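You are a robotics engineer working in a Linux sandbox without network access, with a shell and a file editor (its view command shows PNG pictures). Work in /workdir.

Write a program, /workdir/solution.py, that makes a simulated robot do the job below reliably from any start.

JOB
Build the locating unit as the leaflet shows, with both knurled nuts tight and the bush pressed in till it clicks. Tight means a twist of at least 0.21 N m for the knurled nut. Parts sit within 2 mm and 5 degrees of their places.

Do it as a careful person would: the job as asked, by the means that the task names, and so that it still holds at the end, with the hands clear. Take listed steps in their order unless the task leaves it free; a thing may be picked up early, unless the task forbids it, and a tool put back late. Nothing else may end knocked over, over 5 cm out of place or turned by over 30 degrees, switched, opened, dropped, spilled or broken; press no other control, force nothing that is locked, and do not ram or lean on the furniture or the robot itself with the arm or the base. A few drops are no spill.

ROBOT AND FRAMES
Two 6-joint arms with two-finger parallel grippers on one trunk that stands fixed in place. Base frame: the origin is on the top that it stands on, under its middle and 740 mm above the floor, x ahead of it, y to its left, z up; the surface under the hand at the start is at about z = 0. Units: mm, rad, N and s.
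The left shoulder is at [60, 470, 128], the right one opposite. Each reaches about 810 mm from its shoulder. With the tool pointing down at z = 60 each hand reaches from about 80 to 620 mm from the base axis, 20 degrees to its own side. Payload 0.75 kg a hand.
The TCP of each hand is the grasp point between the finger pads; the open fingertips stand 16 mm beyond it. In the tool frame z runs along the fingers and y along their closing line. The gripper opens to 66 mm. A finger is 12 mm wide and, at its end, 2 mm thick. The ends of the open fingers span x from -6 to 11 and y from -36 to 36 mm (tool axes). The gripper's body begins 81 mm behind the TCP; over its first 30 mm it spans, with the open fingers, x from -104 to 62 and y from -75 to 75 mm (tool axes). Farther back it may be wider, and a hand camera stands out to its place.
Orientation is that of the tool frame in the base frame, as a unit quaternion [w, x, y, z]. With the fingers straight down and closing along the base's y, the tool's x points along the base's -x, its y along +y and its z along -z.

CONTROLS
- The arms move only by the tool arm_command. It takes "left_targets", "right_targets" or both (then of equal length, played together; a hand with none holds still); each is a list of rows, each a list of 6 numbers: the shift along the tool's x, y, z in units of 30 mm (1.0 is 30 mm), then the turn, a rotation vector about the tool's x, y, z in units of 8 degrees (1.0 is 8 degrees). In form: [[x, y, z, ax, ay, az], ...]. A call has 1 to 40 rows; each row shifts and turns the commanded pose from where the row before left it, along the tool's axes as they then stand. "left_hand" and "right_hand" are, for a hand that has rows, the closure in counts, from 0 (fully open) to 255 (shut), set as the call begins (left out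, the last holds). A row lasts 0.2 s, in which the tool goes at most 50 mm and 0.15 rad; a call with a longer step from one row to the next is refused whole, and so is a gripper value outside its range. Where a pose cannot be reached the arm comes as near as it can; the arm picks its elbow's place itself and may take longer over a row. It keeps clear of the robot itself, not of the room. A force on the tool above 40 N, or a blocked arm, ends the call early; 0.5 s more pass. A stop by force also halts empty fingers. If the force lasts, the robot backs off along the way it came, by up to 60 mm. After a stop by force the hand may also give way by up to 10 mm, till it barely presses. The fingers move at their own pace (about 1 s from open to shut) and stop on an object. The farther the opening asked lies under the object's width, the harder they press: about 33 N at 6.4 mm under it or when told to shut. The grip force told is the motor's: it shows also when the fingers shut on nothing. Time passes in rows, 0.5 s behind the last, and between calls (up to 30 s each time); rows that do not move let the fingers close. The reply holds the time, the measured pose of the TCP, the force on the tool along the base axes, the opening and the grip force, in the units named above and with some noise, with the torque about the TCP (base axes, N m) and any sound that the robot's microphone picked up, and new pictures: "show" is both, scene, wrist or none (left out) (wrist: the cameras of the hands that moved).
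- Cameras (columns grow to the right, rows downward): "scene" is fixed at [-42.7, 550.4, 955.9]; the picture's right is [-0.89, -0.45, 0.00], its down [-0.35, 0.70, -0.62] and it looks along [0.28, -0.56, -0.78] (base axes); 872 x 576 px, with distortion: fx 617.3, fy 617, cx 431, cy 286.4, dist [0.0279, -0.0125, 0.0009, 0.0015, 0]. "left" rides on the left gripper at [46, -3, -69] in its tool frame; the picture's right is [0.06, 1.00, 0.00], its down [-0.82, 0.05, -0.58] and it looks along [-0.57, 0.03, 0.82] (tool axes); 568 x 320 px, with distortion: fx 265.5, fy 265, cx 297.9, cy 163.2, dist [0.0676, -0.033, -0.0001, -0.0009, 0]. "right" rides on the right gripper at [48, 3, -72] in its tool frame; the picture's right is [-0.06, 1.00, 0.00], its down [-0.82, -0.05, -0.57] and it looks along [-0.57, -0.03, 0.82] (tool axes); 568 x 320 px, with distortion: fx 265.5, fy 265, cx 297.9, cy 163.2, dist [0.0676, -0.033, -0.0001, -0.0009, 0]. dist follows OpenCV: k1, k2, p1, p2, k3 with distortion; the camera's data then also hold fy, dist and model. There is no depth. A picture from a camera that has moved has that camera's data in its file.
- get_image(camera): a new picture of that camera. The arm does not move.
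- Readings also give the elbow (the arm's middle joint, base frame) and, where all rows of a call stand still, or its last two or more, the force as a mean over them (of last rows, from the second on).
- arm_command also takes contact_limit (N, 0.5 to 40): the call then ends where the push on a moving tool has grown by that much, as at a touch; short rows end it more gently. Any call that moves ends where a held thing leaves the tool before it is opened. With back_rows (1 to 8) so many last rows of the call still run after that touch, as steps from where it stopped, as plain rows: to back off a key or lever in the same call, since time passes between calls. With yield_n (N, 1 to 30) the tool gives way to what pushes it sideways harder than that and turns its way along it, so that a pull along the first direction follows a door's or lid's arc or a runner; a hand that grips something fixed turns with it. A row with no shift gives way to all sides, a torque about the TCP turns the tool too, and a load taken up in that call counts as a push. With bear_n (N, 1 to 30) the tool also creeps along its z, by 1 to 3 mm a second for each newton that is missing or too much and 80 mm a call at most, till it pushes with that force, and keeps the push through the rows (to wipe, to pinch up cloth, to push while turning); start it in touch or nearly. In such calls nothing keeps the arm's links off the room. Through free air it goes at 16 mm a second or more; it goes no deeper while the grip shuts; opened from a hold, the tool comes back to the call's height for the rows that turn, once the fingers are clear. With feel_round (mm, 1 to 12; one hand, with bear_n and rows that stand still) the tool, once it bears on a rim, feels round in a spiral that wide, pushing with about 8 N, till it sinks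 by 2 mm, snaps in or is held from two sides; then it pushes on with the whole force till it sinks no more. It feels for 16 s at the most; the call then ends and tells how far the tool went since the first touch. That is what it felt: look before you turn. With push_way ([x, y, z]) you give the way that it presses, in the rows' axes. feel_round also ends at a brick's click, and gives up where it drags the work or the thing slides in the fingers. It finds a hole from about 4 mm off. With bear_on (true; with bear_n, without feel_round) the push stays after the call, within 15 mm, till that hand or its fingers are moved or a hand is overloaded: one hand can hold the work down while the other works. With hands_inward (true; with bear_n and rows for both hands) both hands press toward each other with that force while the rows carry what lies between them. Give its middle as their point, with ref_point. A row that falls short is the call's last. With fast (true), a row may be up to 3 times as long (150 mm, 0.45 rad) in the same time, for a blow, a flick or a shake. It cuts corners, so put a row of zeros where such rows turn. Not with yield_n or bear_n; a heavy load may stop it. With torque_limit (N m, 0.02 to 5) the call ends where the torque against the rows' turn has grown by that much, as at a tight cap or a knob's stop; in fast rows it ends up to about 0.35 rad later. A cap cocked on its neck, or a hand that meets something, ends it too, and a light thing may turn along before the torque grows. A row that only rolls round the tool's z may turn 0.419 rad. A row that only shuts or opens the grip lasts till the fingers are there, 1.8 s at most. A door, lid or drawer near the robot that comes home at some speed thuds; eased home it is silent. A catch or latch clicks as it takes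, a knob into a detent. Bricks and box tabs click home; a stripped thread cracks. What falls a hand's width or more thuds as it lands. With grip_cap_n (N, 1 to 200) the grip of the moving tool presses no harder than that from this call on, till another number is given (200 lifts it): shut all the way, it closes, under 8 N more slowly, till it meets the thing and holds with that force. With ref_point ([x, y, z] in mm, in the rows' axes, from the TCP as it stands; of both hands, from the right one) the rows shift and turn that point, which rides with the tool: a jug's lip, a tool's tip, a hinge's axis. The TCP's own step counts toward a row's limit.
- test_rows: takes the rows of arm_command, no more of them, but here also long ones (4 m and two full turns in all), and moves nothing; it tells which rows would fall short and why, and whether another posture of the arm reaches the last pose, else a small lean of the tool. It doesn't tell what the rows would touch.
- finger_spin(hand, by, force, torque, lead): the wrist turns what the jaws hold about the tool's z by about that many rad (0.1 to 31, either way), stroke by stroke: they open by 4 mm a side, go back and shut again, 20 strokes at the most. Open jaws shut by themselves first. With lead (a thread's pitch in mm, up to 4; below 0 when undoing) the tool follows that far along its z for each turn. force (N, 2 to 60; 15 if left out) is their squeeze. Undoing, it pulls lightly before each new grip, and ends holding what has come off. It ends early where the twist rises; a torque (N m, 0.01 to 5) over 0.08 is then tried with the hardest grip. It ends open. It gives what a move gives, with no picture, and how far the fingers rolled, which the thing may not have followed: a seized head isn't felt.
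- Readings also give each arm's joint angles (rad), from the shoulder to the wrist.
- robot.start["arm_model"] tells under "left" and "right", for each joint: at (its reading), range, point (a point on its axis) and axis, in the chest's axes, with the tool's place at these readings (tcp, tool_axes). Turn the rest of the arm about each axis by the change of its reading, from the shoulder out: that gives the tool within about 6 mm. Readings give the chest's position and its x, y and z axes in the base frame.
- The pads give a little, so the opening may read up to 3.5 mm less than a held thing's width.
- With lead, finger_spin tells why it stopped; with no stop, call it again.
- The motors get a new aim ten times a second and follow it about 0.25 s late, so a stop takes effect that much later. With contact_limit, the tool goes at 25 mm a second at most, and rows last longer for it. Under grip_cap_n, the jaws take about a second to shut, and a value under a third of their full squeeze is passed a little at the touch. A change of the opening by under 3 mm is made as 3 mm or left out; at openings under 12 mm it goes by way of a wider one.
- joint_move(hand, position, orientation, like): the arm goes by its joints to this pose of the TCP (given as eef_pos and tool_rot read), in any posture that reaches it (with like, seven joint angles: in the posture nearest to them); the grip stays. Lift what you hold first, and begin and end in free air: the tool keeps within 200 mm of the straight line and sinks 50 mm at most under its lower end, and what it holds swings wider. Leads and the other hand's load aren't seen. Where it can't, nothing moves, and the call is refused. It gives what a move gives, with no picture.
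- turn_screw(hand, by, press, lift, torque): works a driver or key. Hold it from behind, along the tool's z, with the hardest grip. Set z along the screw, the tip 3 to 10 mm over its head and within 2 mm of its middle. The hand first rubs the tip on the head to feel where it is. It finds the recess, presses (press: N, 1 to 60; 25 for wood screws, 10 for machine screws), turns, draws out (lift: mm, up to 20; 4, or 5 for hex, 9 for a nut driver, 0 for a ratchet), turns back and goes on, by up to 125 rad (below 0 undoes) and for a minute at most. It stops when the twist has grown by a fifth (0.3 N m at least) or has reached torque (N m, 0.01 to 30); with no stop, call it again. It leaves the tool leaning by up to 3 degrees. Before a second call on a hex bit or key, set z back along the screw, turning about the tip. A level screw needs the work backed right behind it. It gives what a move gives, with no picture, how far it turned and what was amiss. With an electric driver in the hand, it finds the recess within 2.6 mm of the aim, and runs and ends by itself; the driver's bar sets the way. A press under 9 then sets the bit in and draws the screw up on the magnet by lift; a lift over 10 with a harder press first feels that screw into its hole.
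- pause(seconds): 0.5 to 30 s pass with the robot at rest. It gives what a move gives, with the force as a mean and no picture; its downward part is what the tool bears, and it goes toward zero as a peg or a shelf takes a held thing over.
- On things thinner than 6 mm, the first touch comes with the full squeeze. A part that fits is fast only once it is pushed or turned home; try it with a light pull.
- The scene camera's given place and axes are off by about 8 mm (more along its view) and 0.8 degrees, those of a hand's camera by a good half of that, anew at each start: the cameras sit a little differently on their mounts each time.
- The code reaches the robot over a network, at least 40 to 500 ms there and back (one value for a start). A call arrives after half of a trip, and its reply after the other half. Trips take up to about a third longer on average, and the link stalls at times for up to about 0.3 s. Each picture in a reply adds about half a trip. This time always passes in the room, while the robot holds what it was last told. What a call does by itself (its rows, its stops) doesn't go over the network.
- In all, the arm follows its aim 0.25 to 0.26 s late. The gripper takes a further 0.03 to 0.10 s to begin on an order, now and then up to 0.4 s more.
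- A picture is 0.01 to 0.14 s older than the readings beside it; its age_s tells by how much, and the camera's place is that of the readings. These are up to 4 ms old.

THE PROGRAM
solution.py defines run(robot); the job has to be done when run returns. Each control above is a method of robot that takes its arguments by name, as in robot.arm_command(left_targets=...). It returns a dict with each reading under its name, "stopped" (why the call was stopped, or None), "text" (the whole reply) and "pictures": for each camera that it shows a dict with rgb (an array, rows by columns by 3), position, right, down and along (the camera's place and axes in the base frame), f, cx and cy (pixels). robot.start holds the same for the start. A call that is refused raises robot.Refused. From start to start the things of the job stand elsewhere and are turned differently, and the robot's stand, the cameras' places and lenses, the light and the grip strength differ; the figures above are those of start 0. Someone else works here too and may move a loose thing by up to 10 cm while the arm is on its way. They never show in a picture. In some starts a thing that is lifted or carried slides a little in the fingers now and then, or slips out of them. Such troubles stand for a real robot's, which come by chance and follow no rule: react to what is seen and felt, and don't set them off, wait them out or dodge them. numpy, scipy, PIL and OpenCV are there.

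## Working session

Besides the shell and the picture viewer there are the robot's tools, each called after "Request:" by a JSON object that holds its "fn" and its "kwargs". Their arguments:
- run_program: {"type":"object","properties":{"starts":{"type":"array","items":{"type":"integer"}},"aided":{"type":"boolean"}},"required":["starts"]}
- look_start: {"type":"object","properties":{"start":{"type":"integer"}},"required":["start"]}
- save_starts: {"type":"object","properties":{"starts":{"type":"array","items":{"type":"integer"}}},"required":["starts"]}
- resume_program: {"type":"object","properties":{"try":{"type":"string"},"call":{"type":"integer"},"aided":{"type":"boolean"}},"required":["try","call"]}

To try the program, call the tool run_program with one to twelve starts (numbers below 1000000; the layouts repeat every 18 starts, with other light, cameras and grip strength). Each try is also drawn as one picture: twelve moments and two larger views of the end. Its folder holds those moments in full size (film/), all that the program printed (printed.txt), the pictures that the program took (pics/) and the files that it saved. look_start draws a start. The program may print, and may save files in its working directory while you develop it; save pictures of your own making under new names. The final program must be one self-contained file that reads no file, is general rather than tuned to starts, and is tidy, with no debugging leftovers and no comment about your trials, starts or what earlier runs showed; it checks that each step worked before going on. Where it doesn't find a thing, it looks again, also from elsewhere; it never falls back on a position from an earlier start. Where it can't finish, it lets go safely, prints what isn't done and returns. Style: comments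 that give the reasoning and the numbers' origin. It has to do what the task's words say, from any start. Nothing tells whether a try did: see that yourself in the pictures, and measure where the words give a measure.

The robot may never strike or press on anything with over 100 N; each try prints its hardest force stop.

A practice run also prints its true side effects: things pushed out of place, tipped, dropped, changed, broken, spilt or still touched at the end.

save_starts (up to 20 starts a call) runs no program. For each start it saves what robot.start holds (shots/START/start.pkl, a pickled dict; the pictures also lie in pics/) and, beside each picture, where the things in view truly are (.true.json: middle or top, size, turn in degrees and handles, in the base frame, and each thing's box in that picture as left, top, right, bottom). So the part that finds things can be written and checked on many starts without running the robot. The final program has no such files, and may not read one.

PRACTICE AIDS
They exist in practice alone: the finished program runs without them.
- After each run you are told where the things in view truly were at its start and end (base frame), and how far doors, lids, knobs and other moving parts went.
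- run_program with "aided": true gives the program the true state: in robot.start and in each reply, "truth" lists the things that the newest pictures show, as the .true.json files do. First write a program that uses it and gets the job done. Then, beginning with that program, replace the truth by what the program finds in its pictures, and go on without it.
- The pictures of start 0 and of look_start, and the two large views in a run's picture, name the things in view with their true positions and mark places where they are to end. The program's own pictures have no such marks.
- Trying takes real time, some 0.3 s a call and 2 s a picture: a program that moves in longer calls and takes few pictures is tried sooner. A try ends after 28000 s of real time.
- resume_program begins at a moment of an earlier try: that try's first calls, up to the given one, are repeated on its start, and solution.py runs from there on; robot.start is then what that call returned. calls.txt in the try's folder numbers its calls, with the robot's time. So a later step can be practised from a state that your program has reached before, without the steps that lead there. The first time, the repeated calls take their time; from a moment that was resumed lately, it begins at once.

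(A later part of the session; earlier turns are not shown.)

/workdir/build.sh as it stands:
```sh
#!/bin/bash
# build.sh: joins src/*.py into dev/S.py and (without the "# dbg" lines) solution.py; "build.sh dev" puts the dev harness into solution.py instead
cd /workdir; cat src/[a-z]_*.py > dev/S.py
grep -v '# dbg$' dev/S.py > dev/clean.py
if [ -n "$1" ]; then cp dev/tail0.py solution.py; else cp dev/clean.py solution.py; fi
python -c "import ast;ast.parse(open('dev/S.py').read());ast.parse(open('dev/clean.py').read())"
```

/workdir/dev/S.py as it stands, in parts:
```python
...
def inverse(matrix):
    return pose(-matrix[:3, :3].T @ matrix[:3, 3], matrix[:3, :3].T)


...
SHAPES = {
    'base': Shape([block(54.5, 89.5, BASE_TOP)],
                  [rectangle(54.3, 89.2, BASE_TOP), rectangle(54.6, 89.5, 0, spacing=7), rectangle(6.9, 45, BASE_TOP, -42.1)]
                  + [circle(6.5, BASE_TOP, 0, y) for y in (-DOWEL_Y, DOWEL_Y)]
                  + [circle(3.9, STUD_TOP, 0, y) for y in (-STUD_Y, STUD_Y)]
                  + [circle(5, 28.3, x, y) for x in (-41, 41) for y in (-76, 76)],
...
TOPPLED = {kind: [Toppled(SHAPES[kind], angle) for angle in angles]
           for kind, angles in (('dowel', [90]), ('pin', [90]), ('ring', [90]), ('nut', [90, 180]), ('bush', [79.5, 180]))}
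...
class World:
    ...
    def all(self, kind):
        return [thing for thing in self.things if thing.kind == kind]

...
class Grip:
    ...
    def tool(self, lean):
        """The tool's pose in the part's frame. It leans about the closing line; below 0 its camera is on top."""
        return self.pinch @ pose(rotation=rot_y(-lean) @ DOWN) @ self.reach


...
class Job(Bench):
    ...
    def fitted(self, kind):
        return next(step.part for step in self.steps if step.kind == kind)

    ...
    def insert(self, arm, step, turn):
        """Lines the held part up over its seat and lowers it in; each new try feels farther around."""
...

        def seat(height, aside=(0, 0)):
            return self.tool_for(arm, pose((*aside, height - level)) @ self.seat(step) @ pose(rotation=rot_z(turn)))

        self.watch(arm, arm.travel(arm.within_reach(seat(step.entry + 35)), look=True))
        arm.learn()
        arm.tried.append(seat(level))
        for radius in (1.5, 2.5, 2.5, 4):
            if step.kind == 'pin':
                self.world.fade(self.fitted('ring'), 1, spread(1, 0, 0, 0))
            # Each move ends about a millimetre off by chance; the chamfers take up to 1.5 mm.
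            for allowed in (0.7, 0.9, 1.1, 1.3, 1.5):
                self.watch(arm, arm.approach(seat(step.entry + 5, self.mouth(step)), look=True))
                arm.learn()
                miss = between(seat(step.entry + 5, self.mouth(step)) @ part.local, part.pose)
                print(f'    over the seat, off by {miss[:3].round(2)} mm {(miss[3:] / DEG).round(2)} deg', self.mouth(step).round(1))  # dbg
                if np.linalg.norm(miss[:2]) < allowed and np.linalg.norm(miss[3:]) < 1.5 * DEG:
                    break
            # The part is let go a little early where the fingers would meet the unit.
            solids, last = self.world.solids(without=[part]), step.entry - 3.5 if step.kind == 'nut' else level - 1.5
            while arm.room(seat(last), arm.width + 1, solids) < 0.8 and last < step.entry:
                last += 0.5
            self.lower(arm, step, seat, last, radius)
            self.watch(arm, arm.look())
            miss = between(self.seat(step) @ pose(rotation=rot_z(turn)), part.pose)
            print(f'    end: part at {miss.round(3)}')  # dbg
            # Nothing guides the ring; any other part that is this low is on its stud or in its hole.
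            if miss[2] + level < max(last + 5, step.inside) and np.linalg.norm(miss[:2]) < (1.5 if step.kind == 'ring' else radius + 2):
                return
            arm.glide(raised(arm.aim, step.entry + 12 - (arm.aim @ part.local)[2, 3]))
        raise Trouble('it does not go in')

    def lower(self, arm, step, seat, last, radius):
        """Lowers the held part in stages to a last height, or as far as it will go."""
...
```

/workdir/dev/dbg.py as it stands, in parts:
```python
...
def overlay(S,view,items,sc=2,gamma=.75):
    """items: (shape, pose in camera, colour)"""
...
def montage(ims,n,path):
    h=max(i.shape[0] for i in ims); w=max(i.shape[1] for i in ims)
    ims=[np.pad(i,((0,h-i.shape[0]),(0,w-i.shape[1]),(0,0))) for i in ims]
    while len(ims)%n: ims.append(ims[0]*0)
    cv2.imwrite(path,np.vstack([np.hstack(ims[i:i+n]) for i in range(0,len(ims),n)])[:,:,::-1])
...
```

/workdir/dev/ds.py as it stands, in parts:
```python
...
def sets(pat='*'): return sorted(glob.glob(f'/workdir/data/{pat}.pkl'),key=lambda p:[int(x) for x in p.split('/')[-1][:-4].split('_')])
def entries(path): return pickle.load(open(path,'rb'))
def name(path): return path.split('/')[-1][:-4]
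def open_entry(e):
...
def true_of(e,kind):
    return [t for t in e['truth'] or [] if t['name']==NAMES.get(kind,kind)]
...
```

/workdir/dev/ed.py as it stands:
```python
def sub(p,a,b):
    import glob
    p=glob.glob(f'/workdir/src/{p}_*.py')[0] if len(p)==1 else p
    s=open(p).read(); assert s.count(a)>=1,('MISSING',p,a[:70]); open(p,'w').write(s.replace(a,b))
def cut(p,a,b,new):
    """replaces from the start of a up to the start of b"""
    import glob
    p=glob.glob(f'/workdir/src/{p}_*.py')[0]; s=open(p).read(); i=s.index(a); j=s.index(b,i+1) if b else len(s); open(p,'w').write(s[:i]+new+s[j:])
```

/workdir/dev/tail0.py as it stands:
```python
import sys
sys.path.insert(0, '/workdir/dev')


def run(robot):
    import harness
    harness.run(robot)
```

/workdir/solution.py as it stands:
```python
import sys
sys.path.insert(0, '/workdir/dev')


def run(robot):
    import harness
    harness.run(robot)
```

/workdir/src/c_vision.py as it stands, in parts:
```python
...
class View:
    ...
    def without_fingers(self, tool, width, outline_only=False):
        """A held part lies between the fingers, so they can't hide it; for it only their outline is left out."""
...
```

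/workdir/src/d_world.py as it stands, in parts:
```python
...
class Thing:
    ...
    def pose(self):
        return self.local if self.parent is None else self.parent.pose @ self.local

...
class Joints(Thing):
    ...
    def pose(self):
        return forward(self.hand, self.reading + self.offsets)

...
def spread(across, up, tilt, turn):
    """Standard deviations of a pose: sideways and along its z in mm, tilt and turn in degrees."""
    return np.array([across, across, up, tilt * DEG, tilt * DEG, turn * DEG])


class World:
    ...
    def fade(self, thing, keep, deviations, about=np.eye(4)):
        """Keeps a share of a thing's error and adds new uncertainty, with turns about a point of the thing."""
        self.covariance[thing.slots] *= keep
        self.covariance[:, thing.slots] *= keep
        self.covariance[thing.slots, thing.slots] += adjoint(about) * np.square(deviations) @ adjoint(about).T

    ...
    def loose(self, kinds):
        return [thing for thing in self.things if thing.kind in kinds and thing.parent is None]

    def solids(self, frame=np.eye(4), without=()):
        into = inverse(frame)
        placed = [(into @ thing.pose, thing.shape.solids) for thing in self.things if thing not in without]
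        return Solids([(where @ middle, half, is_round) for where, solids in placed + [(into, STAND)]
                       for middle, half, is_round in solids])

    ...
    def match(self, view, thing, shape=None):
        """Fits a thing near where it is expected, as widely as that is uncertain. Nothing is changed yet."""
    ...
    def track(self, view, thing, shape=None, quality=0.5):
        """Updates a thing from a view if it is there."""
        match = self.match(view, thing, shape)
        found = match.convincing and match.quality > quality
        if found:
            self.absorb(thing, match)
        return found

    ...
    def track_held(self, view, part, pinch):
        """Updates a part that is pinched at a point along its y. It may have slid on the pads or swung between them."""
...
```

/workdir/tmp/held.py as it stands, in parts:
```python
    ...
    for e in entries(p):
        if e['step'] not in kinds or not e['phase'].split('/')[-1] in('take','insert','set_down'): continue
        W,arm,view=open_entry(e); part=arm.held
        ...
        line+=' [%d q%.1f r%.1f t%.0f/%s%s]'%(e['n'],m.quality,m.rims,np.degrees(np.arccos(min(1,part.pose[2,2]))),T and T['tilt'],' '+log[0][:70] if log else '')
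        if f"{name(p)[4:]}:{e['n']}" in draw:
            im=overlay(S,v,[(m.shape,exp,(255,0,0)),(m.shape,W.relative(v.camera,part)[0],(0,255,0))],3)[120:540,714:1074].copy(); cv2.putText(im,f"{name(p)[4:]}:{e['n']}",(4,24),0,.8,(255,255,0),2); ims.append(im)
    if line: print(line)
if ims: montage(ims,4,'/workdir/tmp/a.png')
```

```bash
cd /workdir; export OMP_NUM_THREADS=1 OPENBLAS_NUM_THREADS=1; export PYTHONPATH=$PYTHONPATH:/workdir/dev; sed -i "s/if e\['step'\] not in kinds or/if (kinds!=['all'] and e['step'] not in kinds) or/" tmp/held.py; for s in 27 24 18 32; do python tmp/held.py 017_$s all | cut -c1-520; done
```

```text
017_27 dowel lean 15: [73 q0.5 r0.7 t1/1] [74 q0.9 r0.8 t0/0] [75 q0.8 r0.9 t1/0] [79 q1.0 r1.0 t0/0] [81 q0.3 r0.5 t4/4 SLID [-0.38 -0.05 -0.36 -0.02 -0.1  -0.  ] rims 0.52 -> 1.00] [82 q1.0 r1.0 t7/7] [83 q0.9 r0.9 t0/0] [84 q1.0 r1.0 t0/0] [88 q0.8 r1.0 t0/1]
017_27 dowel lean 10: [99 q0.6 r0.6 t1/1] [100 q0.8 r0.7 t6/6] [101 q0.7 r0.7 t1/1] [102 q0.7 r0.6 t1/0] [103 q0.8 r0.8 t0/0] [104 q0.8 r0.7 t1/1] [105 q0.8 r0.7 t1/1] [109 q0.7 r0.7 t1/1]
017_27 riser lean 25: [120 q0.9 r0.9 t1/1] [121 q0.9 r0.9 t1/1] [122 q0.9 r0.9 t1/1] [123 q0.9 r0.9 t0/1] [131 q0.8 r0.8 t0/0]
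017_27 blue shim lean -0: [141 q0.9 r0.9 t1/0] [142 q0.9 r0.9 t0/0] [143 q0.8 r0.8 t0/1] [144 q0.8 r0.8 t0/0] [149 q0.9 r0.9 t0/0]
017_27 red shim lean 0: [160 q0.9 r0.9 t1/0] [161 q0.7 r0.7 t0/1] [162 q0.7 r0.7 t0/0] [163 q0.8 r0.8 t0/0] [167 q0.8 r0.8 t0/0]
017_27 retainer lean 0: [177 q0.9 r0.9 t1/1] [178 q0.8 r0.8 t0/0] [179 q0.8 r0.8 t0/0] [180 q0.8 r0.8 t0/0] [181 q0.8 r0.8 t0/0] [182 q0.8 r0.8 t0/0] [187 q0.8 r0.8 t0/0]
017_27 washer lean 25: [198 q1.0 r1.0 t0/1] [199 q1.0 r1.0 t0/1] [200 q1.0 r1.0 t1/1] [201 q1.0 r1.0 t0/0] [202 q1.0 r1.0 t0/1] [204 q1.0 r1.0 t0/1]
017_27 washer lean 5: [214 q0.8 r0.8 t1/0] [215 q0.7 r0.7 t1/1] [216 q0.7 r0.7 t0/1] [217 q0.8 r0.8 t0/1] [220 q0.8 r0.8 t0/1]
017_27 nut lean -0: [230 q0.7 r0.7 t1/0] [231 q0.7 r0.7 t1/1]
017_27 nut lean 0: [244 q0.9 r0.9 t1/0] [245 q0.7 r0.7 t1/1] [246 q0.6 r0.7 t1/1] [247 q0.6 r0.6 t1/1] [248 q0.6 r0.6 t1/1] [250 q0.5 r0.6 t0/0]
017_27 nut lean 0: [305 q0.7 r0.8 t1/0] [306 q0.7 r0.7 t3/1]
017_27 nut lean -0: [319 q0.8 r0.8 t1/0] [320 q0.6 r0.6 t2/1] [321 q0.6 r0.7 t1/1] [322 q0.7 r0.7 t1/1] [323 q0.7 r0.7 t1/1] [324 q0.6 r0.6 t2/1] [326 q0.7 r0.7 t1/0]
017_27 bush lean 15: [384 q0.9 r0.9 t0/0] [385 q0.8 r0.8 t1/1] [386 q0.8 r0.8 t0/1] [387 q0.9 r0.9 t0/1] [388 q0.9 r0.9 t0/1] [392 q0.7 r0.7 t0/5]
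017_27 ring lean 15: [414 q0.9 r0.8 t2/0] [415 q0.8 r0.8 t0/2] [416 q0.8 r0.8 t0/1] [417 q0.8 r0.8 t0/2] [418 q0.8 r0.8 t0/1] [420 q0.7 r0.7 t0/0]
017_27 pin lean 50: [430 q0.9 r0.9 t1/1] [431 q0.9 r0.9 t1/1] [432 q0.9 r0.9 t0/1] [433 q0.9 r0.9 t0/1] [439 q0.6 r0.7 t6/2 SLID [-5.83 -0.51 -3.81 -0.02  0.1  -0.  ] rims 0.66 -> 1.00] [441 q0.7 r0.6 t2/7] [442 q0.6 r0.6 t0/1 SLID [ 5.8   0.55  4.68  0.01 -0.14  0.  ] rims 0.56 -> 0.92] [443 q0.9 r0.9 t0/0] [444 q0.8 r0.9 t0/0] [445 q0.9 r0.9 t0/0] [449 q0.9 r0.9 t1/1] [451 q0.9 r0.9 t0/1] [452 q0.9 r0.9 t0/1] [453 q0.9 r0.9 t0/0] [454 q0.9 r1.0 t0/0] [461 q0.9 r0.9 t2/2] [463 q0.9 r0.9 t0/1] [464 q0.8 r0.8 t0/1] 
017_27 pin lean -0: [485 q0.9 r0.9 t0/1] [486 q0.7 r0.8 t1/1] [487 q0.7 r0.8 t0/1] [488 q0.8 r0.8 t1/0] [489 q0.7 r0.7 t0/0] [493 q0.3 r0.2 t3/4 SLID [-0.19  0.04  0.79 -0.01  0.08 -0.  ] rims 0.17 -> 0.79] [495 q0.7 r0.8 t0/1] [496 q0.8 r0.8 t0/1] [500 q0.3 r0.1 t5/6 SLID [ 0.42  0.01 -0.07 -0.    0.11 -0.  ] rims 0.15 -> 0.89] [502 q0.8 r0.8 t1/1] [503 q0.8 r0.7 t0/1] [504 q0.8 r0.8 t0/1] [508 q0.3 r0.2 t6/8 SLID [ 0.07  0.01  0.48  0.    0.13 -0.  ] rims 0.20 -> 0.85] [510 q0.8 r0.8 t0/2] [511 q0.8 r0.8 t0/2] [5
017_27 pin lean 0: [530 q0.7 r0.8 t1/1] [531 q0.7 r0.8 t0/1] [532 q0.8 r0.9 t1/1] [533 q0.8 r0.8 t0/0] [537 q0.4 r0.3 t2/2 SLID [ 0.06 -0.07  0.33  0.01  0.05  0.  ] rims 0.27 -> 0.84] [539 q0.8 r0.9 t3/3] [540 q0.8 r0.9 t0/1] [547 q0.3 r0.4 t7/8 SLID [ 0.48 -0.03  1.82  0.    0.17 -0.  ] rims 0.36 -> 0.86] [549 q0.9 r0.9 t0/1] [553 q0.5 r0.3 t4/5 SLID [ 0.35 -0.04  0.18  0.    0.07 -0.  ] rims 0.32 -> 0.77] [555 q0.7 r0.8 t0/1] [556 q0.8 r0.8 t0/1] [557 q0.8 r0.8 t0/1] [564 q0.3 r0.2 t15/15 SLID [ 2.   -0.04  0.33
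017_27 pin lean 65: [591 q0.8 r0.9 t90/90] [592 q0.8 r0.9 t0/1] [593 q0.9 r0.9 t0/1] [594 q0.9 r0.8 t1/1] [595 q0.9 r0.9 t0/1] [599 q0.9 r0.9 t1/0] [601 q0.9 r0.9 t0/1] [602 q0.9 r0.9 t0/1] [606 q0.9 r0.9 t1/1] [608 q0.8 r0.8 t0/1] [609 q0.9 r0.9 t0/1] [613 q0.9 r0.9 t1/1] [615 q0.9 r0.9 t0/1] [619 q0.9 r0.8 t1/1] [622 q0.7 r0.8 t90/90]
017_27 pin lean 65: [637 q0.8 r0.8 t89/89] [638 q0.9 r0.8 t1/1] [639 q0.8 r0.8 t0/1] [640 q0.9 r0.9 t0/0] [641 q0.8 r0.8 t0/1] [642 q0.8 r0.9 t0/0] [649 q0.6 r0.5 t2/1] [651 q0.8 r0.8 t0/2] [656 q0.7 r0.6 t1/3]
017_24 dowel lean 20: [64 q0.8 r0.8 t2/1] [65 q0.8 r0.8 t2/2] [66 q0.9 r0.8 t1/1] [70 q0.4 r0.4 t0/1 held part unseen q 0.44 0.62 c 0.56 seen 0.18] [72 q0.7 r0.6 t6/4] [73 q0.7 r0.8 t2/0] [77 q0.9 r0.9 t2/0]
017_24 dowel lean 10: [87 q0.8 r0.8 t1/1] [88 q0.8 r0.9 t1/1] [89 q0.7 r0.8 t0/1] [90 q0.9 r0.8 t0/0] [94 q0.7 r0.6 t0/0]
017_24 riser lean -0: [105 q1.0 r1.0 t0/1] [106 q0.9 r0.9 t1/1] [107 q0.9 r0.9 t0/1] [108 q0.9 r0.9 t1/1] [121 q0.9 r0.9 t0/0]
017_24 blue shim lean -0: [131 q0.8 r0.8 t0/0] [132 q0.9 r0.9 t0/0] [133 q0.8 r0.8 t0/1] [134 q0.8 r0.8 t0/0] [139 q0.8 r0.8 t0/0]
017_24 red shim lean -0: [149 q0.8 r0.8 t0/0] [150 q0.8 r0.8 t0/0] [151 q0.7 r0.7 t0/0] [152 q0.7 r0.7 t0/0] [156 q0.9 r0.9 t0/1]
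017_24 retainer lean 15: [167 q0.7 r0.7 t1/1] [168 q0.6 r0.6 t1/1] [169 q0.6 r0.6 t0/0] [170 q0.6 r0.6 t0/0] [175 q0.7 r0.7 t0/0]
017_24 washer lean 25: [185 q0.7 r0.7 t0/0] [186 q0.9 r0.9 t1/1] [187 q0.9 r0.9 t0/1] [188 q0.9 r0.9 t1/1] [190 q0.7 r0.7 t0/16]
017_24 washer lean 5: [200 q0.8 r0.8 t0/0] [201 q0.8 r0.8 t1/1] [202 q0.7 r0.7 t1/0] [203 q0.8 r0.8 t0/1] [206 q0.7 r0.7 t0/1]
017_24 nut lean 0: [216 q0.8 r0.9 t0/0] [217 q0.7 r0.7 t1/0]
017_24 nut lean -0: [230 q0.9 r0.9 t1/0] [231 q0.7 r0.7 t0/2] [232 q0.6 r0.6 t0/2] [233 q0.7 r0.8 t1/2] [235 q0.7 r0.7 t1/0]
017_24 nut lean -0: [290 q0.9 r0.9 t0/0] [291 q0.6 r0.7 t3/3] [292 q0.7 r0.7 t0/1] [293 q0.7 r0.7 t0/1] [295 q0.6 r0.7 t0/0]
017_24 bush lean 15: [349 q0.9 r0.9 t0/0] [350 q0.7 r0.7 t0/0] [351 q0.8 r0.8 t0/0] [352 q0.7 r0.7 t0/1] [353 q0.7 r0.7 t1/0] [354 q0.7 r0.8 t1/1] [355 q0.7 r0.7 t0/1] [360 q0.8 r0.8 t1/5]
017_24 ring lean 15: [384 q0.9 r0.9 t2/0] [385 q0.8 r0.8 t0/2] [386 q0.9 r0.9 t0/2] [388 q0.9 r0.9 t0/2]
017_24 pin lean 20: [398 q0.8 r0.8 t4/1] [399 q0.7 r0.8 t0/3] [400 q0.8 r0.8 t1/3] [404 q0.7 r0.9 t1/3] [406 q0.7 r0.8 t0/3] [410 q0.7 r0.9 t1/3] [412 q0.7 r0.8 t1/4] [413 q0.7 r0.9 t0/3] [417 q0.7 r0.9 t1/3] [419 q0.7 r0.9 t0/3] [420 q0.7 r0.9 t1/3] [424 q0.7 r0.9 t1/3] [427 q0.7 r0.8 t0/3]
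017_24 pin lean 0: [440 q0.8 r0.8 t0/0] [441 q0.7 r0.8 t0/0] [442 q0.7 r0.8 t0/0] [443 q0.7 r0.7 t0/0] [444 q0.7 r0.8 t0/0] [449 q0.8 r0.8 t0/0]
017_18 dowel lean -0: [54 q0.8 r0.7 t0/0] [55 q1.0 r0.9 t0/0] [56 q0.8 r0.8 t1/1] [57 q0.9 r0.8 t1/1] [58 q0.9 r0.9 t0/0] [59 q0.9 r0.9 t0/0] [63 q0.8 r0.9 t0/1]
017_18 dowel lean 0: [73 q0.9 r0.8 t0/1] [74 q0.9 r0.8 t0/0] [75 q0.7 r0.8 t0/0] [76 q0.6 r0.8 t0/0] [80 q0.6 r0.8 t0/0]
017_18 riser lean 0: [90 q1.0 r1.0 t1/1] [91 q1.0 r1.0 t0/1] [92 q1.0 r1.0 t0/1] [93 q1.0 r1.0 t0/1] [102 q0.8 r0.8 t0/0]
017_18 blue shim lean 15: [113 q0.9 r0.9 t0/0]
017_18 blue shim lean 0: [136 q0.9 r0.9 t0/180] [137 q0.8 r0.8 t0/180] [138 q0.8 r0.8 t0/180] [143 q0.9 r0.9 t0/180]
017_18 red shim lean 15: [154 q0.8 r0.8 t0/0] [155 q0.8 r0.8 t0/1] [156 q0.9 r0.9 t0/1] [157 q0.8 r0.8 t0/1] [163 q0.6 r0.6 t0/3]
017_18 retainer lean 15: [173 q0.8 r0.8 t1/1] [174 q0.8 r0.8 t1/1] [175 q0.7 r0.7 t1/1] [176 q0.7 r0.7 t0/0] [177 q0.7 r0.7 t0/0] [178 q0.7 r0.7 t0/0] [183 q0.7 r0.7 t0/0]
017_18 washer lean 0: [194 q0.7 r0.7 t1/0] [195 q0.7 r0.7 t1/1] [196 q0.8 r0.8 t0/0] [197 q0.7 r0.7 t0/1] [198 q0.6 r0.6 t1/1] [199 q0.8 r0.8 t0/2] [202 q0.6 r0.6 t0/0]
017_18 washer lean 0: [213 q0.8 r0.8 t1/1] [214 q0.8 r0.8 t0/1] [215 q0.9 r0.9 t0/1] [216 q0.9 r0.9 t0/1] [217 q0.8 r0.8 t0/0] [218 q0.9 r0.9 t0/0] [221 q0.8 r0.8 t1/0]
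017_18 nut lean -0: [231 q0.8 r0.8 t1/0] [232 q0.6 r0.6 t0/1] [233 q0.6 r0.7 t0/1] [234 q0.6 r0.7 t0/1] [235 q0.6 r0.7 t1/1] [237 q0.6 r0.6 t1/0]
017_18 nut lean -0: [334 q0.9 r0.9 t1/0] [336 q0.7 r0.7 t0/1] [337 q0.7 r0.8 t1/1] [338 q0.7 r0.7 t0/1] [339 q0.7 r0.7 t1/1] [340 q0.7 r0.8 t0/1] [342 q0.7 r0.7 t0/0]
017_18 bush lean 0: [438 q0.8 r0.8 t1/0] [439 q0.9 r0.9 t0/1] [440 q0.9 r0.9 t0/2] [441 q0.9 r0.9 t0/1] [442 q0.9 r0.9 t0/1] [443 q0.9 r0.9 t0/1] [446 q0.5 r0.5 t11/14 SLID [-1.66 -0.08  2.54  0.01 -0.2   0.  ] rims 0.53 -> 0.91] [448 q0.8 r0.8 t1/4] [449 q0.8 r0.8 t3/5] [450 q0.7 r0.7 t3/4] [452 q0.7 r0.7 t3/4]
017_18 ring lean 0: [474 q0.8 r0.8 t1/0] [475 q0.8 r0.8 t1/1] [476 q0.8 r0.8 t1/1] [477 q0.8 r0.8 t0/1] [478 q0.8 r0.8 t1/1] [479 q0.8 r0.8 t0/1] [480 q0.8 r0.8 t1/1] [482 q0.8 r0.8 t0/0]
017_18 pin lean 0: [492 q0.7 r0.7 t1/1] [493 q0.7 r0.6 t0/1] [494 q0.7 r0.6 t1/0] [495 q0.7 r0.7 t1/1] [496 q0.7 r0.7 t0/1] [497 q0.7 r0.8 t0/1] [502 q0.7 r0.7 t0/1]
017_32 dowel lean 10: [58 q0.4 r0.4 t5/0 SLID [-0.52  0.21  0.34  0.01  0.08 -0.  ] rims 0.44 -> 0.94] [59 q0.5 r0.5 t2/3 SLID [ 1.15 -0.4  -0.7  -0.02 -0.07 -0.  ] rims 0.50 -> 0.84] [60 q0.9 r0.9 t0/1] [61 q0.9 r0.9 t0/1] [62 q0.9 r0.9 t0/1] [63 q0.9 r0.9 t0/1] [64 q0.9 r0.9 t0/0] [68 q0.9 r0.8 t0/1]
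017_32 dowel lean 0: [78 q0.8 r0.8 t1/1] [79 q0.9 r0.9 t0/0] [80 q0.9 r0.9 t0/0] [81 q0.8 r0.9 t0/0] [85 q0.9 r0.9 t0/0]
017_32 riser lean -0: [96 q1.0 r1.0 t1/1] [97 q0.9 r0.9 t0/1] [98 q1.0 r1.0 t0/0] [99 q0.9 r0.9 t0/0] [100 q0.9 r0.9 t0/1] [108 q0.9 r0.9 t0/0]
017_32 blue shim lean -0: [118 q0.9 r0.9 t0/1] [119 q0.7 r0.7 t1/1] [120 q0.9 r0.9 t0/0] [121 q0.9 r0.9 t0/0] [122 q0.9 r0.9 t0/0] [123 q0.9 r0.9 t0/1] [128 q0.9 r0.9 t0/0]
017_32 red shim lean 0: [139 q0.8 r0.8 t1/0] [140 q0.7 r0.7 t1/1] [141 q0.8 r0.8 t0/0] [142 q0.8 r0.8 t0/0] [143 q0.8 r0.8 t0/0] [147 q0.9 r0.9 t0/0]
017_32 retainer lean 0: [157 q0.8 r0.8 t1/1] [158 q0.8 r0.8 t1/1] [159 q0.7 r0.7 t0/0] [160 q0.8 r0.8 t1/1] [161 q0.7 r0.7 t0/0] [166 q0.7 r0.7 t0/0]
017_32 washer lean 15: [177 q0.9 r0.9 t1/1] [178 q0.7 r0.7 t0/1] [179 q0.7 r0.7 t0/1] [180 q0.7 r0.7 t0/1] [182 q0.8 r0.8 t0/1]
017_32 washer lean 0: [192 q0.8 r0.8 t1/0] [193 q0.8 r0.8 t1/1] [194 q0.9 r0.9 t0/1] [195 q0.8 r0.8 t0/1] [196 q0.9 r0.9 t0/1] [197 q0.8 r0.8 t0/1] [198 q0.9 r0.9 t0/1] [200 q0.8 r0.8 t0/1]
017_32 nut lean 30: [210 q0.9 r0.9 t0/1] [211 q0.9 r0.9 t1/1]
017_32 nut lean 0: [230 q0.7 r0.7 t1/0] [231 q0.6 r0.6 t1/1] [232 q0.6 r0.6 t0/0] [234 q0.7 r0.7 t1/0]
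017_32 nut lean -0: [290 q0.8 r0.8 t0/0] [291 q0.7 r0.7 t0/1] [292 q0.7 r0.7 t1/1] [293 q0.6 r0.6 t1/1] [295 q0.5 r0.6 t1/0]
017_32 bush lean 5: [349 q0.8 r0.8 t2/0] [350 q0.7 r0.6 t0/2] [351 q0.7 r0.7 t0/3] [356 q0.7 r0.8 t0/2]
017_32 ring lean 5: [379 q0.8 r0.8 t0/0] [380 q0.8 r0.8 t1/0] [381 q0.9 r0.9 t0/0] [383 q0.9 r0.9 t0/0]
017_32 pin lean 10: [393 q0.7 r0.8 t2/2] [394 q0.9 r0.9 t0/0] [395 q0.9 r1.0 t0/0] [396 q0.9 r1.0 t0/0] [397 q0.9 r1.0 t0/0] [402 q1.0 r1.0 t0/0]
```

```bash
cd /workdir; export OMP_NUM_THREADS=1 OPENBLAS_NUM_THREADS=1; export PYTHONPATH=$PYTHONPATH:/workdir/dev; cat > tmp/ring.py <<'E'
import sys; sys.path.insert(0,'/workdir/dev')
from ds import *
ims=[]; S.print=lambda *a:None
for p in sets(sys.argv[1]):
  out=[]
  for e in entries(p):
    if e['step']!='pin' or not e['phase'].endswith('insert') or e['n']>int(sys.argv[2]): continue
    W,arm,view=open_entry(e); ring=W.all('ring')[0]; ret=W.all('retainer')[0]; base=W.all('base')[0]
    W.track_held(view.without_fingers(S.inverse(arm.camera.local),arm.width,True),arm.held,arm.pinch)
    W.fade(ring,1,S.spread(1.5,0,0,0))
    for t in [base]+W.all('nut')+W.all('bush'): W.track(view,t)
    m=W.match(view,ring); ok=W.track(view,ring)
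    tr=[np.array(true_of(e,k)[0]['centre'][:2]) for k in('ring','bush')] if true_of(e,'bush') and true_of(e,'ring') else [np.zeros(2)]*2
    out.append('%d q%.1f s%.1f %s/%s'%(e['n'],m.quality,m.seen,(ring.pose-ret.pose)[:2,3].round(1),(tr[0]-tr[1]).astype(int)))
    if f"{name(p)[4:]}:{e['n']}" in sys.argv:
        cam=view.camera.pose; im=overlay(S,view,[(t.shape,S.inverse(cam)@t.pose,c,W.solids(cam,[t])) for t,c in((ring,(0,255,0)),(arm.held,(255,0,255)),(ret,(0,255,255)))],3)[0:450,670:1120].copy(); cv2.putText(im,f"{name(p)[4:]}:{e['n']}",(4,24),0,.8,(255,255,0),2); ims.append(im)
  if out: print(name(p),' | '.join(out))
montage(ims,3,'/workdir/tmp/a.png')
E
python tmp/ring.py '017_[123][2478]' 512 27:431 27:433 27:486 27:489 24:400 24:444; grep -n "ring" runs/017_start27/verbose.txt | head; sed -n '/checkpoint ring/,/checkpoint pin/p' runs/017_start27/verbose.txt | cut -c1-150
```

```text
017_18 493 q0.9 s0.8 [0.3 1.6]/[1 2] | 494 q0.9 s0.8 [0.2 1.2]/[1 2] | 495 q0.8 s0.7 [0.1 1. ]/[1 2] | 496 q0.9 s0.8 [-0.4  0.3]/[0 0] | 497 q0.9 s0.8 [-0.3  0.4]/[0 0] | 502 q0.9 s0.5 [0.1 0.9]/[0 1]
017_24 399 q0.9 s0.5 [0.7 0.6]/[0 0] | 400 q0.9 s0.3 [0.7 0.6]/[0 0] | 404 q0.9 s0.3 [0.7 0.7]/[0 0] | 406 q0.9 s0.3 [0.6 0.7]/[0 0] | 410 q0.9 s0.3 [0.7 0.9]/[0 0] | 412 q0.9 s0.3 [0.5 0.8]/[0 0] | 413 q0.9 s0.3 [0.7 0.9]/[0 0] | 417 q1.0 s0.3 [0.6 0.9]/[0 0] | 419 q1.0 s0.4 [0.6 0.9]/[0 0] | 420 q0.9 s0.3 [0.7 0.8]/[0 0] | 424 q1.0 s0.3 [0.8 1. ]/[0 0] | 441 q0.9 s0.9 [0.2 0.5]/[0 0] | 442 q0.8 s0.8 [0.3 0.9]/[0 0] | 443 q0.8 s0.7 [0.2 0.7]/[0 0] | 444 q0.8 s0.8 [0.3 0.6]/[0 0] | 449 q0.9 s0.5 [0.5 0.8]/[0 0]
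017_27 431 q0.9 s0.8 [0.6 0.5]/[0 1] | 432 q0.8 s0.5 [ 1.6 -0.1]/[0 1] | 433 q0.8 s0.5 [-0.1  0.5]/[0 1] | 439 q0.6 s0.5 [ 1.2 -1.2]/[0 1] | 441 q0.6 s0.7 [ 4.3 -2.9]/[ 4 -2] | 442 q0.7 s0.7 [ 3.9 -2.6]/[ 4 -2] | 443 q0.7 s0.7 [ 3.9 -2.7]/[ 4 -2] | 444 q0.7 s0.7 [ 3.9 -2.5]/[ 4 -2] | 445 q0.8 s0.7 [ 4.  -2.5]/[ 4 -2] | 449 q0.7 s0.7 [ 3.9 -2.5]/[ 4 -2] | 451 q0.7 s0.7 [ 4.  -2.5]/[ 4 -2] | 452 q0.8 s0.7 [ 3.7 -2.4]/[ 4 -2] | 453 q0.7 s0.7 [ 4.1 -2.2]/[ 4 -2] | 454 q0.7 s0.6 [ 3.9 -2.6]/[ 4 -2] | 461 q0.8 s0.8 [ 3.6 -2.4]/[ 4 -3] | 463 q0.8 s0.7 [ 3.7 -2.6]/[ 4 -3] | 464 q0.8 s0.7 [ 3.6 -2.6]/[ 4 -3] | 465 q0.7 s0.7 [ 3.6 -2.3]/[ 4 -3] | 469 q0.6 s0.6 [ 3.6 -2.5]/[ 4 -3] | 486 q0.8 s0.8 [ 3.6 -2.8]/[ 4 -3] | 487 q0.7 s0.8 [ 3.5 -2.5]/[ 4 -3] | 488 q0.8 s0.7 [ 3.7 -2.5]/[ 4 -3] | 489 q0.6 s0.8 [2.  0.1]/[ 4 -3] | 493 q0.6 s0.7 [1.8 0.2]/[ 4 -3] | 495 q0.7 s0.8 [1.9 0.2]/[ 4 -3] | 496 q0.6 s0.8 [1.8 0.1]/[ 4 -3] | 500 q0.6 s0.7 [1.8 0.2]/[ 4 -3] | 502 q0.5 s0.8 [1.6 1. ]/[ 4 -3] | 503 q0.5 s0.8 [1.4 1.2]/[ 4 -3] | 504 q0.8 s0.7 [ 3.5 -2.8]/[ 4 -3] | 508 q0.6 s0.7 [1.6 0.9]/[ 3 -3] | 510 q0.5 s0.8 [-0.7  2.5]/[ 3 -3] | 511 q0.6 s0.8 [-0.8  2.6]/[ 3 -3]
017_32 394 q0.9 s0.8 [-0.8  0.5]/[-1  0] | 395 q0.9 s0.6 [-1.1  0.5]/[-1  0] | 396 q0.9 s0.6 [-1.1  0.5]/[-1  0] | 397 q0.9 s0.6 [-0.9  0.4]/[-1  0] | 402 q0.9 s0.4 [-0.2 -0.1]/[0 0]
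17:[61 301s]     found ring [ 362. -298.   -0.] up 1.0 aslant False q 0.95 r 0.99 c 0.99 seen 0.89 d 382
18:[64 316s]   base@192,99,-0 | leaflet -17,-3,0 | board -0,-2,-0 | nut 0,-1,0 | bush -0,-2,0 | washer -1,-2,0 | dowel 1,-2,-0 | dowel 0,-2,0 | washer -1,-2,-0 | nut 0,-1,0 | riser 2,0,-0 | blue shim 5,-2,0 | retainer 3,-2,0 | pin 0,-1,0 | green shim 5,-2,0 | red shim 4,-1,0 | ring -0,-2,0 MISSING []
253:[405 1207s] == checkpoint ring
254:[405 1207s]   ring: right arm, lean -15, cost 2.7, shift 0.0 
261:[422 1256s]    TRUTH ring ([190.0, 100.0, 86.0], -166.0, 0, [80.0, 92.0]) seat [191.9  97.6  79.5]
[405 1207s] == checkpoint ring
[405 1207s]   ring: right arm, lean -15, cost 2.7, shift 0.0 
[416 1242s]     over the seat, off by [-0.32  0.66 -1.64] mm [-0.24 -0.11 -0.16] deg
[417 1246s]     over the seat, off by [-0.97  0.19  1.  ] mm [ 0.03  0.13 -0.16] deg
[418 1249s]     over the seat, off by [-0.14 -0.07 -1.93] mm [-0.12  0.08 -0.  ] deg
[419 1251s]     lowered to 79.0, lag 1.34, off [-0.71  0.02] [4.5, 10.9, 13.5]
[420 1252s]     end: part at [-0.7   0.11  0.78  0.    0.    0.  ]
[422 1256s]     seated at [ 0.36 -0.18  0.84] [-0.4  1.2 -0. ]
[422 1256s]    TRUTH ring ([190.0, 100.0, 86.0], -166.0, 0, [80.0, 92.0]) seat [191.9  97.6  79.5]
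[422 1256s] == checkpoint pin
```

View /workdir/tmp/a.png

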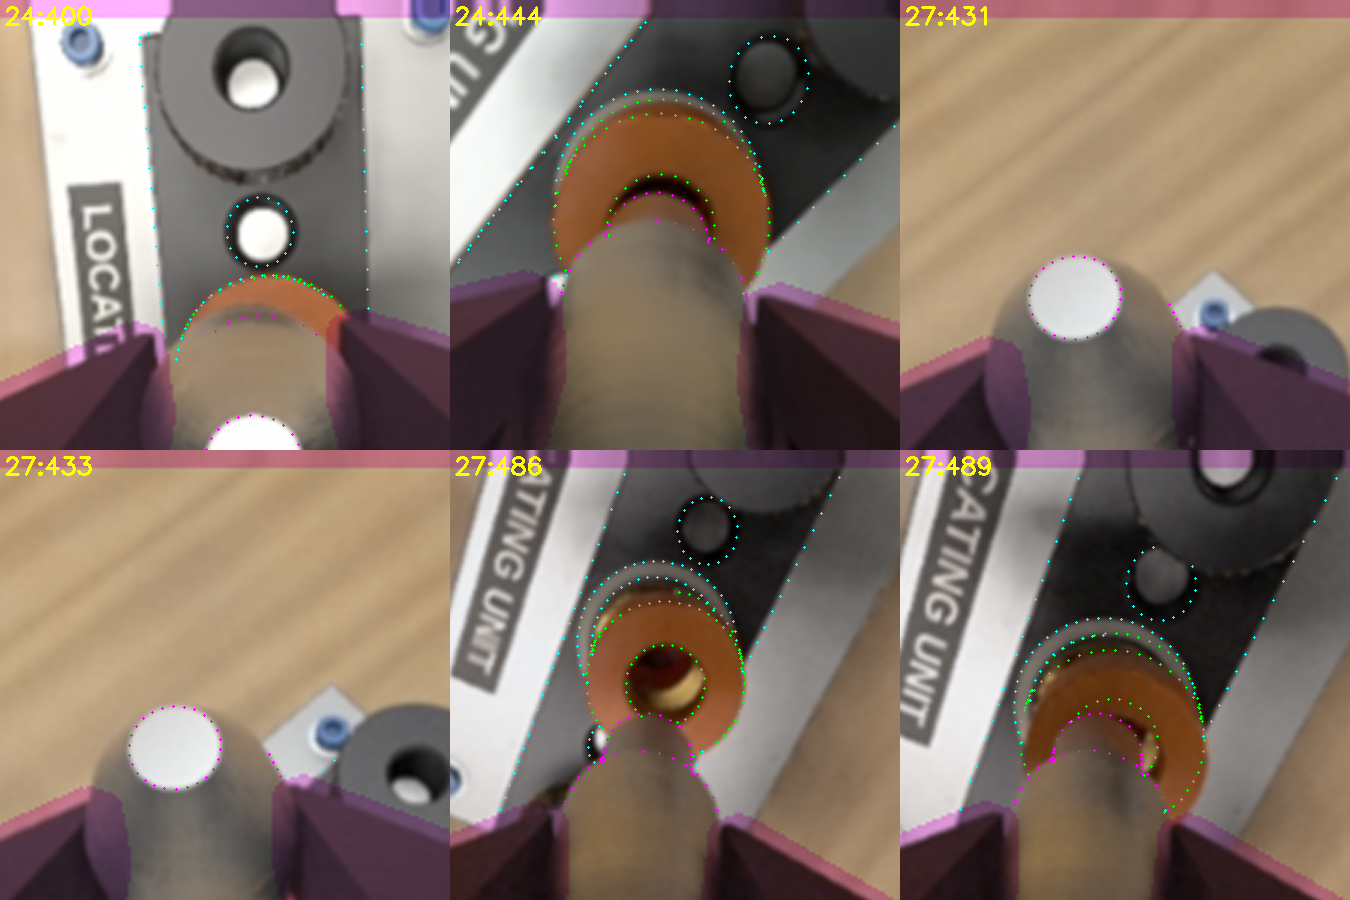

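```bash
cd /workdir; export OMP_NUM_THREADS=1 OPENBLAS_NUM_THREADS=1; export PYTHONPATH=$PYTHONPATH:/workdir/dev; python - <<'E'
from ed import *
sub('g',"""            if step.kind == 'pin':
                self.world.fade(self.fitted('ring'), 1, spread(1, 0, 0, 0))
""","")
sub('g',"""            self.lower(arm, step, seat, last, radius)
""","""            self.lower(arm, step, seat, last, radius)
            if step.kind == 'pin':
                self.world.fade(self.fitted('ring'), 1, spread(2, 0, 0, 0))
""")
E
./build.sh dev; tail -n 4 tmp/mk1.txt; cat > tmp/post.py <<'E'
import sys; sys.path.insert(0,'/workdir/dev')
from ds import *
for p in sets('017_*'):
  out=[]
  for e in entries(p):
    if e['step'] not in('nut','bush') or not e['phase'].endswith('take'): continue
    W,arm,view=open_entry(e)
    if arm.held: continue
    part=min(W.loose([e['step']]),key=lambda t:np.linalg.norm(t.pose[:2,3]-arm.tool.pose[:2,3]))
    W.fade(part,1,S.spread(1,0,0,1)); T=min(true_of(e,part.kind),key=lambda t:np.linalg.norm(np.array(t['centre'][:2])-part.pose[:2,3]))
    a,b=(W.match(view,part,sh) for sh in(S.SHAPES[part.kind],S.TOPPLED[part.kind][1]))
    out.append('%s%d%s %.2f/%.2f'%(part.kind[0],e['n'],'F' if T['tilt']>90 else '',a.merit,b.merit))
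  if out: print(name(p),' | '.join(out))
E
python tmp/post.py
```

```text
23 a dowel was not found 305
23 158
25 the dowel could not be fitted 259
25 161
017_18 n224 0.69/0.47 | n225 0.74/0.40 | n327 0.70/0.50 | n328 0.85/0.51 | b431 0.95/0.38 | b432 0.85/0.32
017_24 n209 0.89/0.51 | n210 0.78/0.31 | n223 0.77/0.40 | n224 0.69/0.39 | n283 0.79/0.57 | n284 0.78/0.40 | b342 0.99/0.52 | b343 0.89/0.43
017_27 n223 0.75/0.51 | n224 0.70/0.40 | n237 0.71/0.41 | n238 0.67/0.36 | n298 0.84/0.54 | n299 0.77/0.47 | n312 0.73/0.28 | n313 0.66/0.37 | b377 0.98/0.44 | b378 0.82/0.34
017_32 n203 0.90/0.43 | n204 0.82/0.49 | n217 0.76/0.36 | n218 -0.00/0.00 | n223 0.68/0.45 | n224 0.69/0.30 | n283 0.83/0.57 | n284 0.83/0.46 | b342 0.98/0.43 | b343 0.86/0.36
```

```bash
cd /workdir; ls; wc -l src/*.py; cat dev/cfg.py; cat build.sh; ps aux | grep python | head; ls data
```

```text
build.sh
data
dev
pics
runs
shots
solution.py
src
start0
tmp
   113 src/a_geometry.py
   214 src/b_shapes.py
   217 src/c_vision.py
   317 src/d_world.py
   301 src/e_arm.py
   163 src/f_plan.py
   622 src/g_job.py
  1947 total
import S, numpy as np, traceback
RESUME=None   # path of a checkpoint
UPTO=99
def DROPS(start): return 0.25 if start%18 in (0,4,7,8,12,13) else 0    # chance of a forced drop in a carry
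def install(H):
    do=S.Job.do
    def _do(s,step):
        H.checkpoint(step.kind); do(s,step)
        t=min(H.truth_of(step.kind),key=lambda t:np.linalg.norm(np.array(t[0][:2])-step.part.pose[:2,3]),default=None)
        H.print('   TRUTH',step.kind,t,'seat',s.seat(step)[:3,3].round(1))
    S.Job.do=_do
class Dropper:
    """opens the fingers at a random row of a carry"""
    def __init__(s,H,robot,p): s.H,s.r,s.p,s.rng=H,robot,p,np.random.default_rng(H.G['start']); s.start,s.Refused=robot.start,robot.Refused
    def __getattr__(s,n): return getattr(s.r,n)
    def __reduce__(s): return (type(None),())
    def arm_command(s,**k):
        h='left' if 'left_targets' in k else 'right'; job=s.H.G['job']; arm=job.arms[h=='right']; rows=k[h+'_targets']
        if arm.held and len(rows)>17 and k['show']=='wrist' and s.rng.random()<s.p:
            n=int(s.rng.integers(2,len(rows)-3)); s.r.arm_command(**{h+'_targets':rows[:n]},show='none')
            s.r.arm_command(**{h+'_targets':rows[n:n+2],h+'_hand':int(max(0,255*(1-(arm.width+7)/66.4)))},show='none')
            r=s.r.arm_command(**{h+'_targets':[[0]*6],h+'_hand':255},show='wrist')
            s.H.print('FORCED DROP',arm.held.kind,'row',n,'of',len(rows),'at',r[h+'_eef_pos'],s.H.truth_of(arm.held.kind))
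            return dict(r,stopped='forced drop')
        return s.r.arm_command(**k)
def main(H,robot):
    if DROPS(H.G['start']): robot=Dropper(H,robot,DROPS(H.G['start']))
    job=H.restore(RESUME,robot) if RESUME else S.Job(robot)
    try:
        if RESUME: H.G['n']=int(RESUME.split('/')[-1][:-4])
        else: job.prepare(); H.report(job,H.G['start']); H.print('prepared at %.0f s'%H.G['t'],job.missing(S.WANTED))
        for step in job.steps[:UPTO]:
            if not step.done: job.do(step)
        H.checkpoint('end'); H.print('ALL DONE at %.0f s'%H.G['t'])
    except (S.Trouble,S.Stuck) as e: H.print('STOPPED',e)
    job.leave()
#!/bin/bash
# build.sh: joins src/*.py into dev/S.py and (without the "# dbg" lines) solution.py; "build.sh dev" puts the dev harness into solution.py instead
cd /workdir; cat src/[a-z]_*.py > dev/S.py
grep -v '# dbg$' dev/S.py > dev/clean.py
if [ -n "$1" ]; then cp dev/tail0.py solution.py; else cp dev/clean.py solution.py; fi
python -c "import ast;ast.parse(open('dev/S.py').read());ast.parse(open('dev/clean.py').read())"
agent     7088  0.0  0.0   4320  2672 ?        S    04:56   0:00 grep python
014_1.pkl
014_10.pkl
014_11.pkl
014_12.pkl
014_13.pkl
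014_3.pkl
014_4.pkl
014_5.pkl
014_6.pkl
014_7.pkl
014_8.pkl
014_9.pkl
017_18.pkl
017_19.pkl
017_22.pkl
017_23.pkl
017_24.pkl
017_25.pkl
017_26.pkl
017_27.pkl
017_30.pkl
017_31.pkl
017_32.pkl
```

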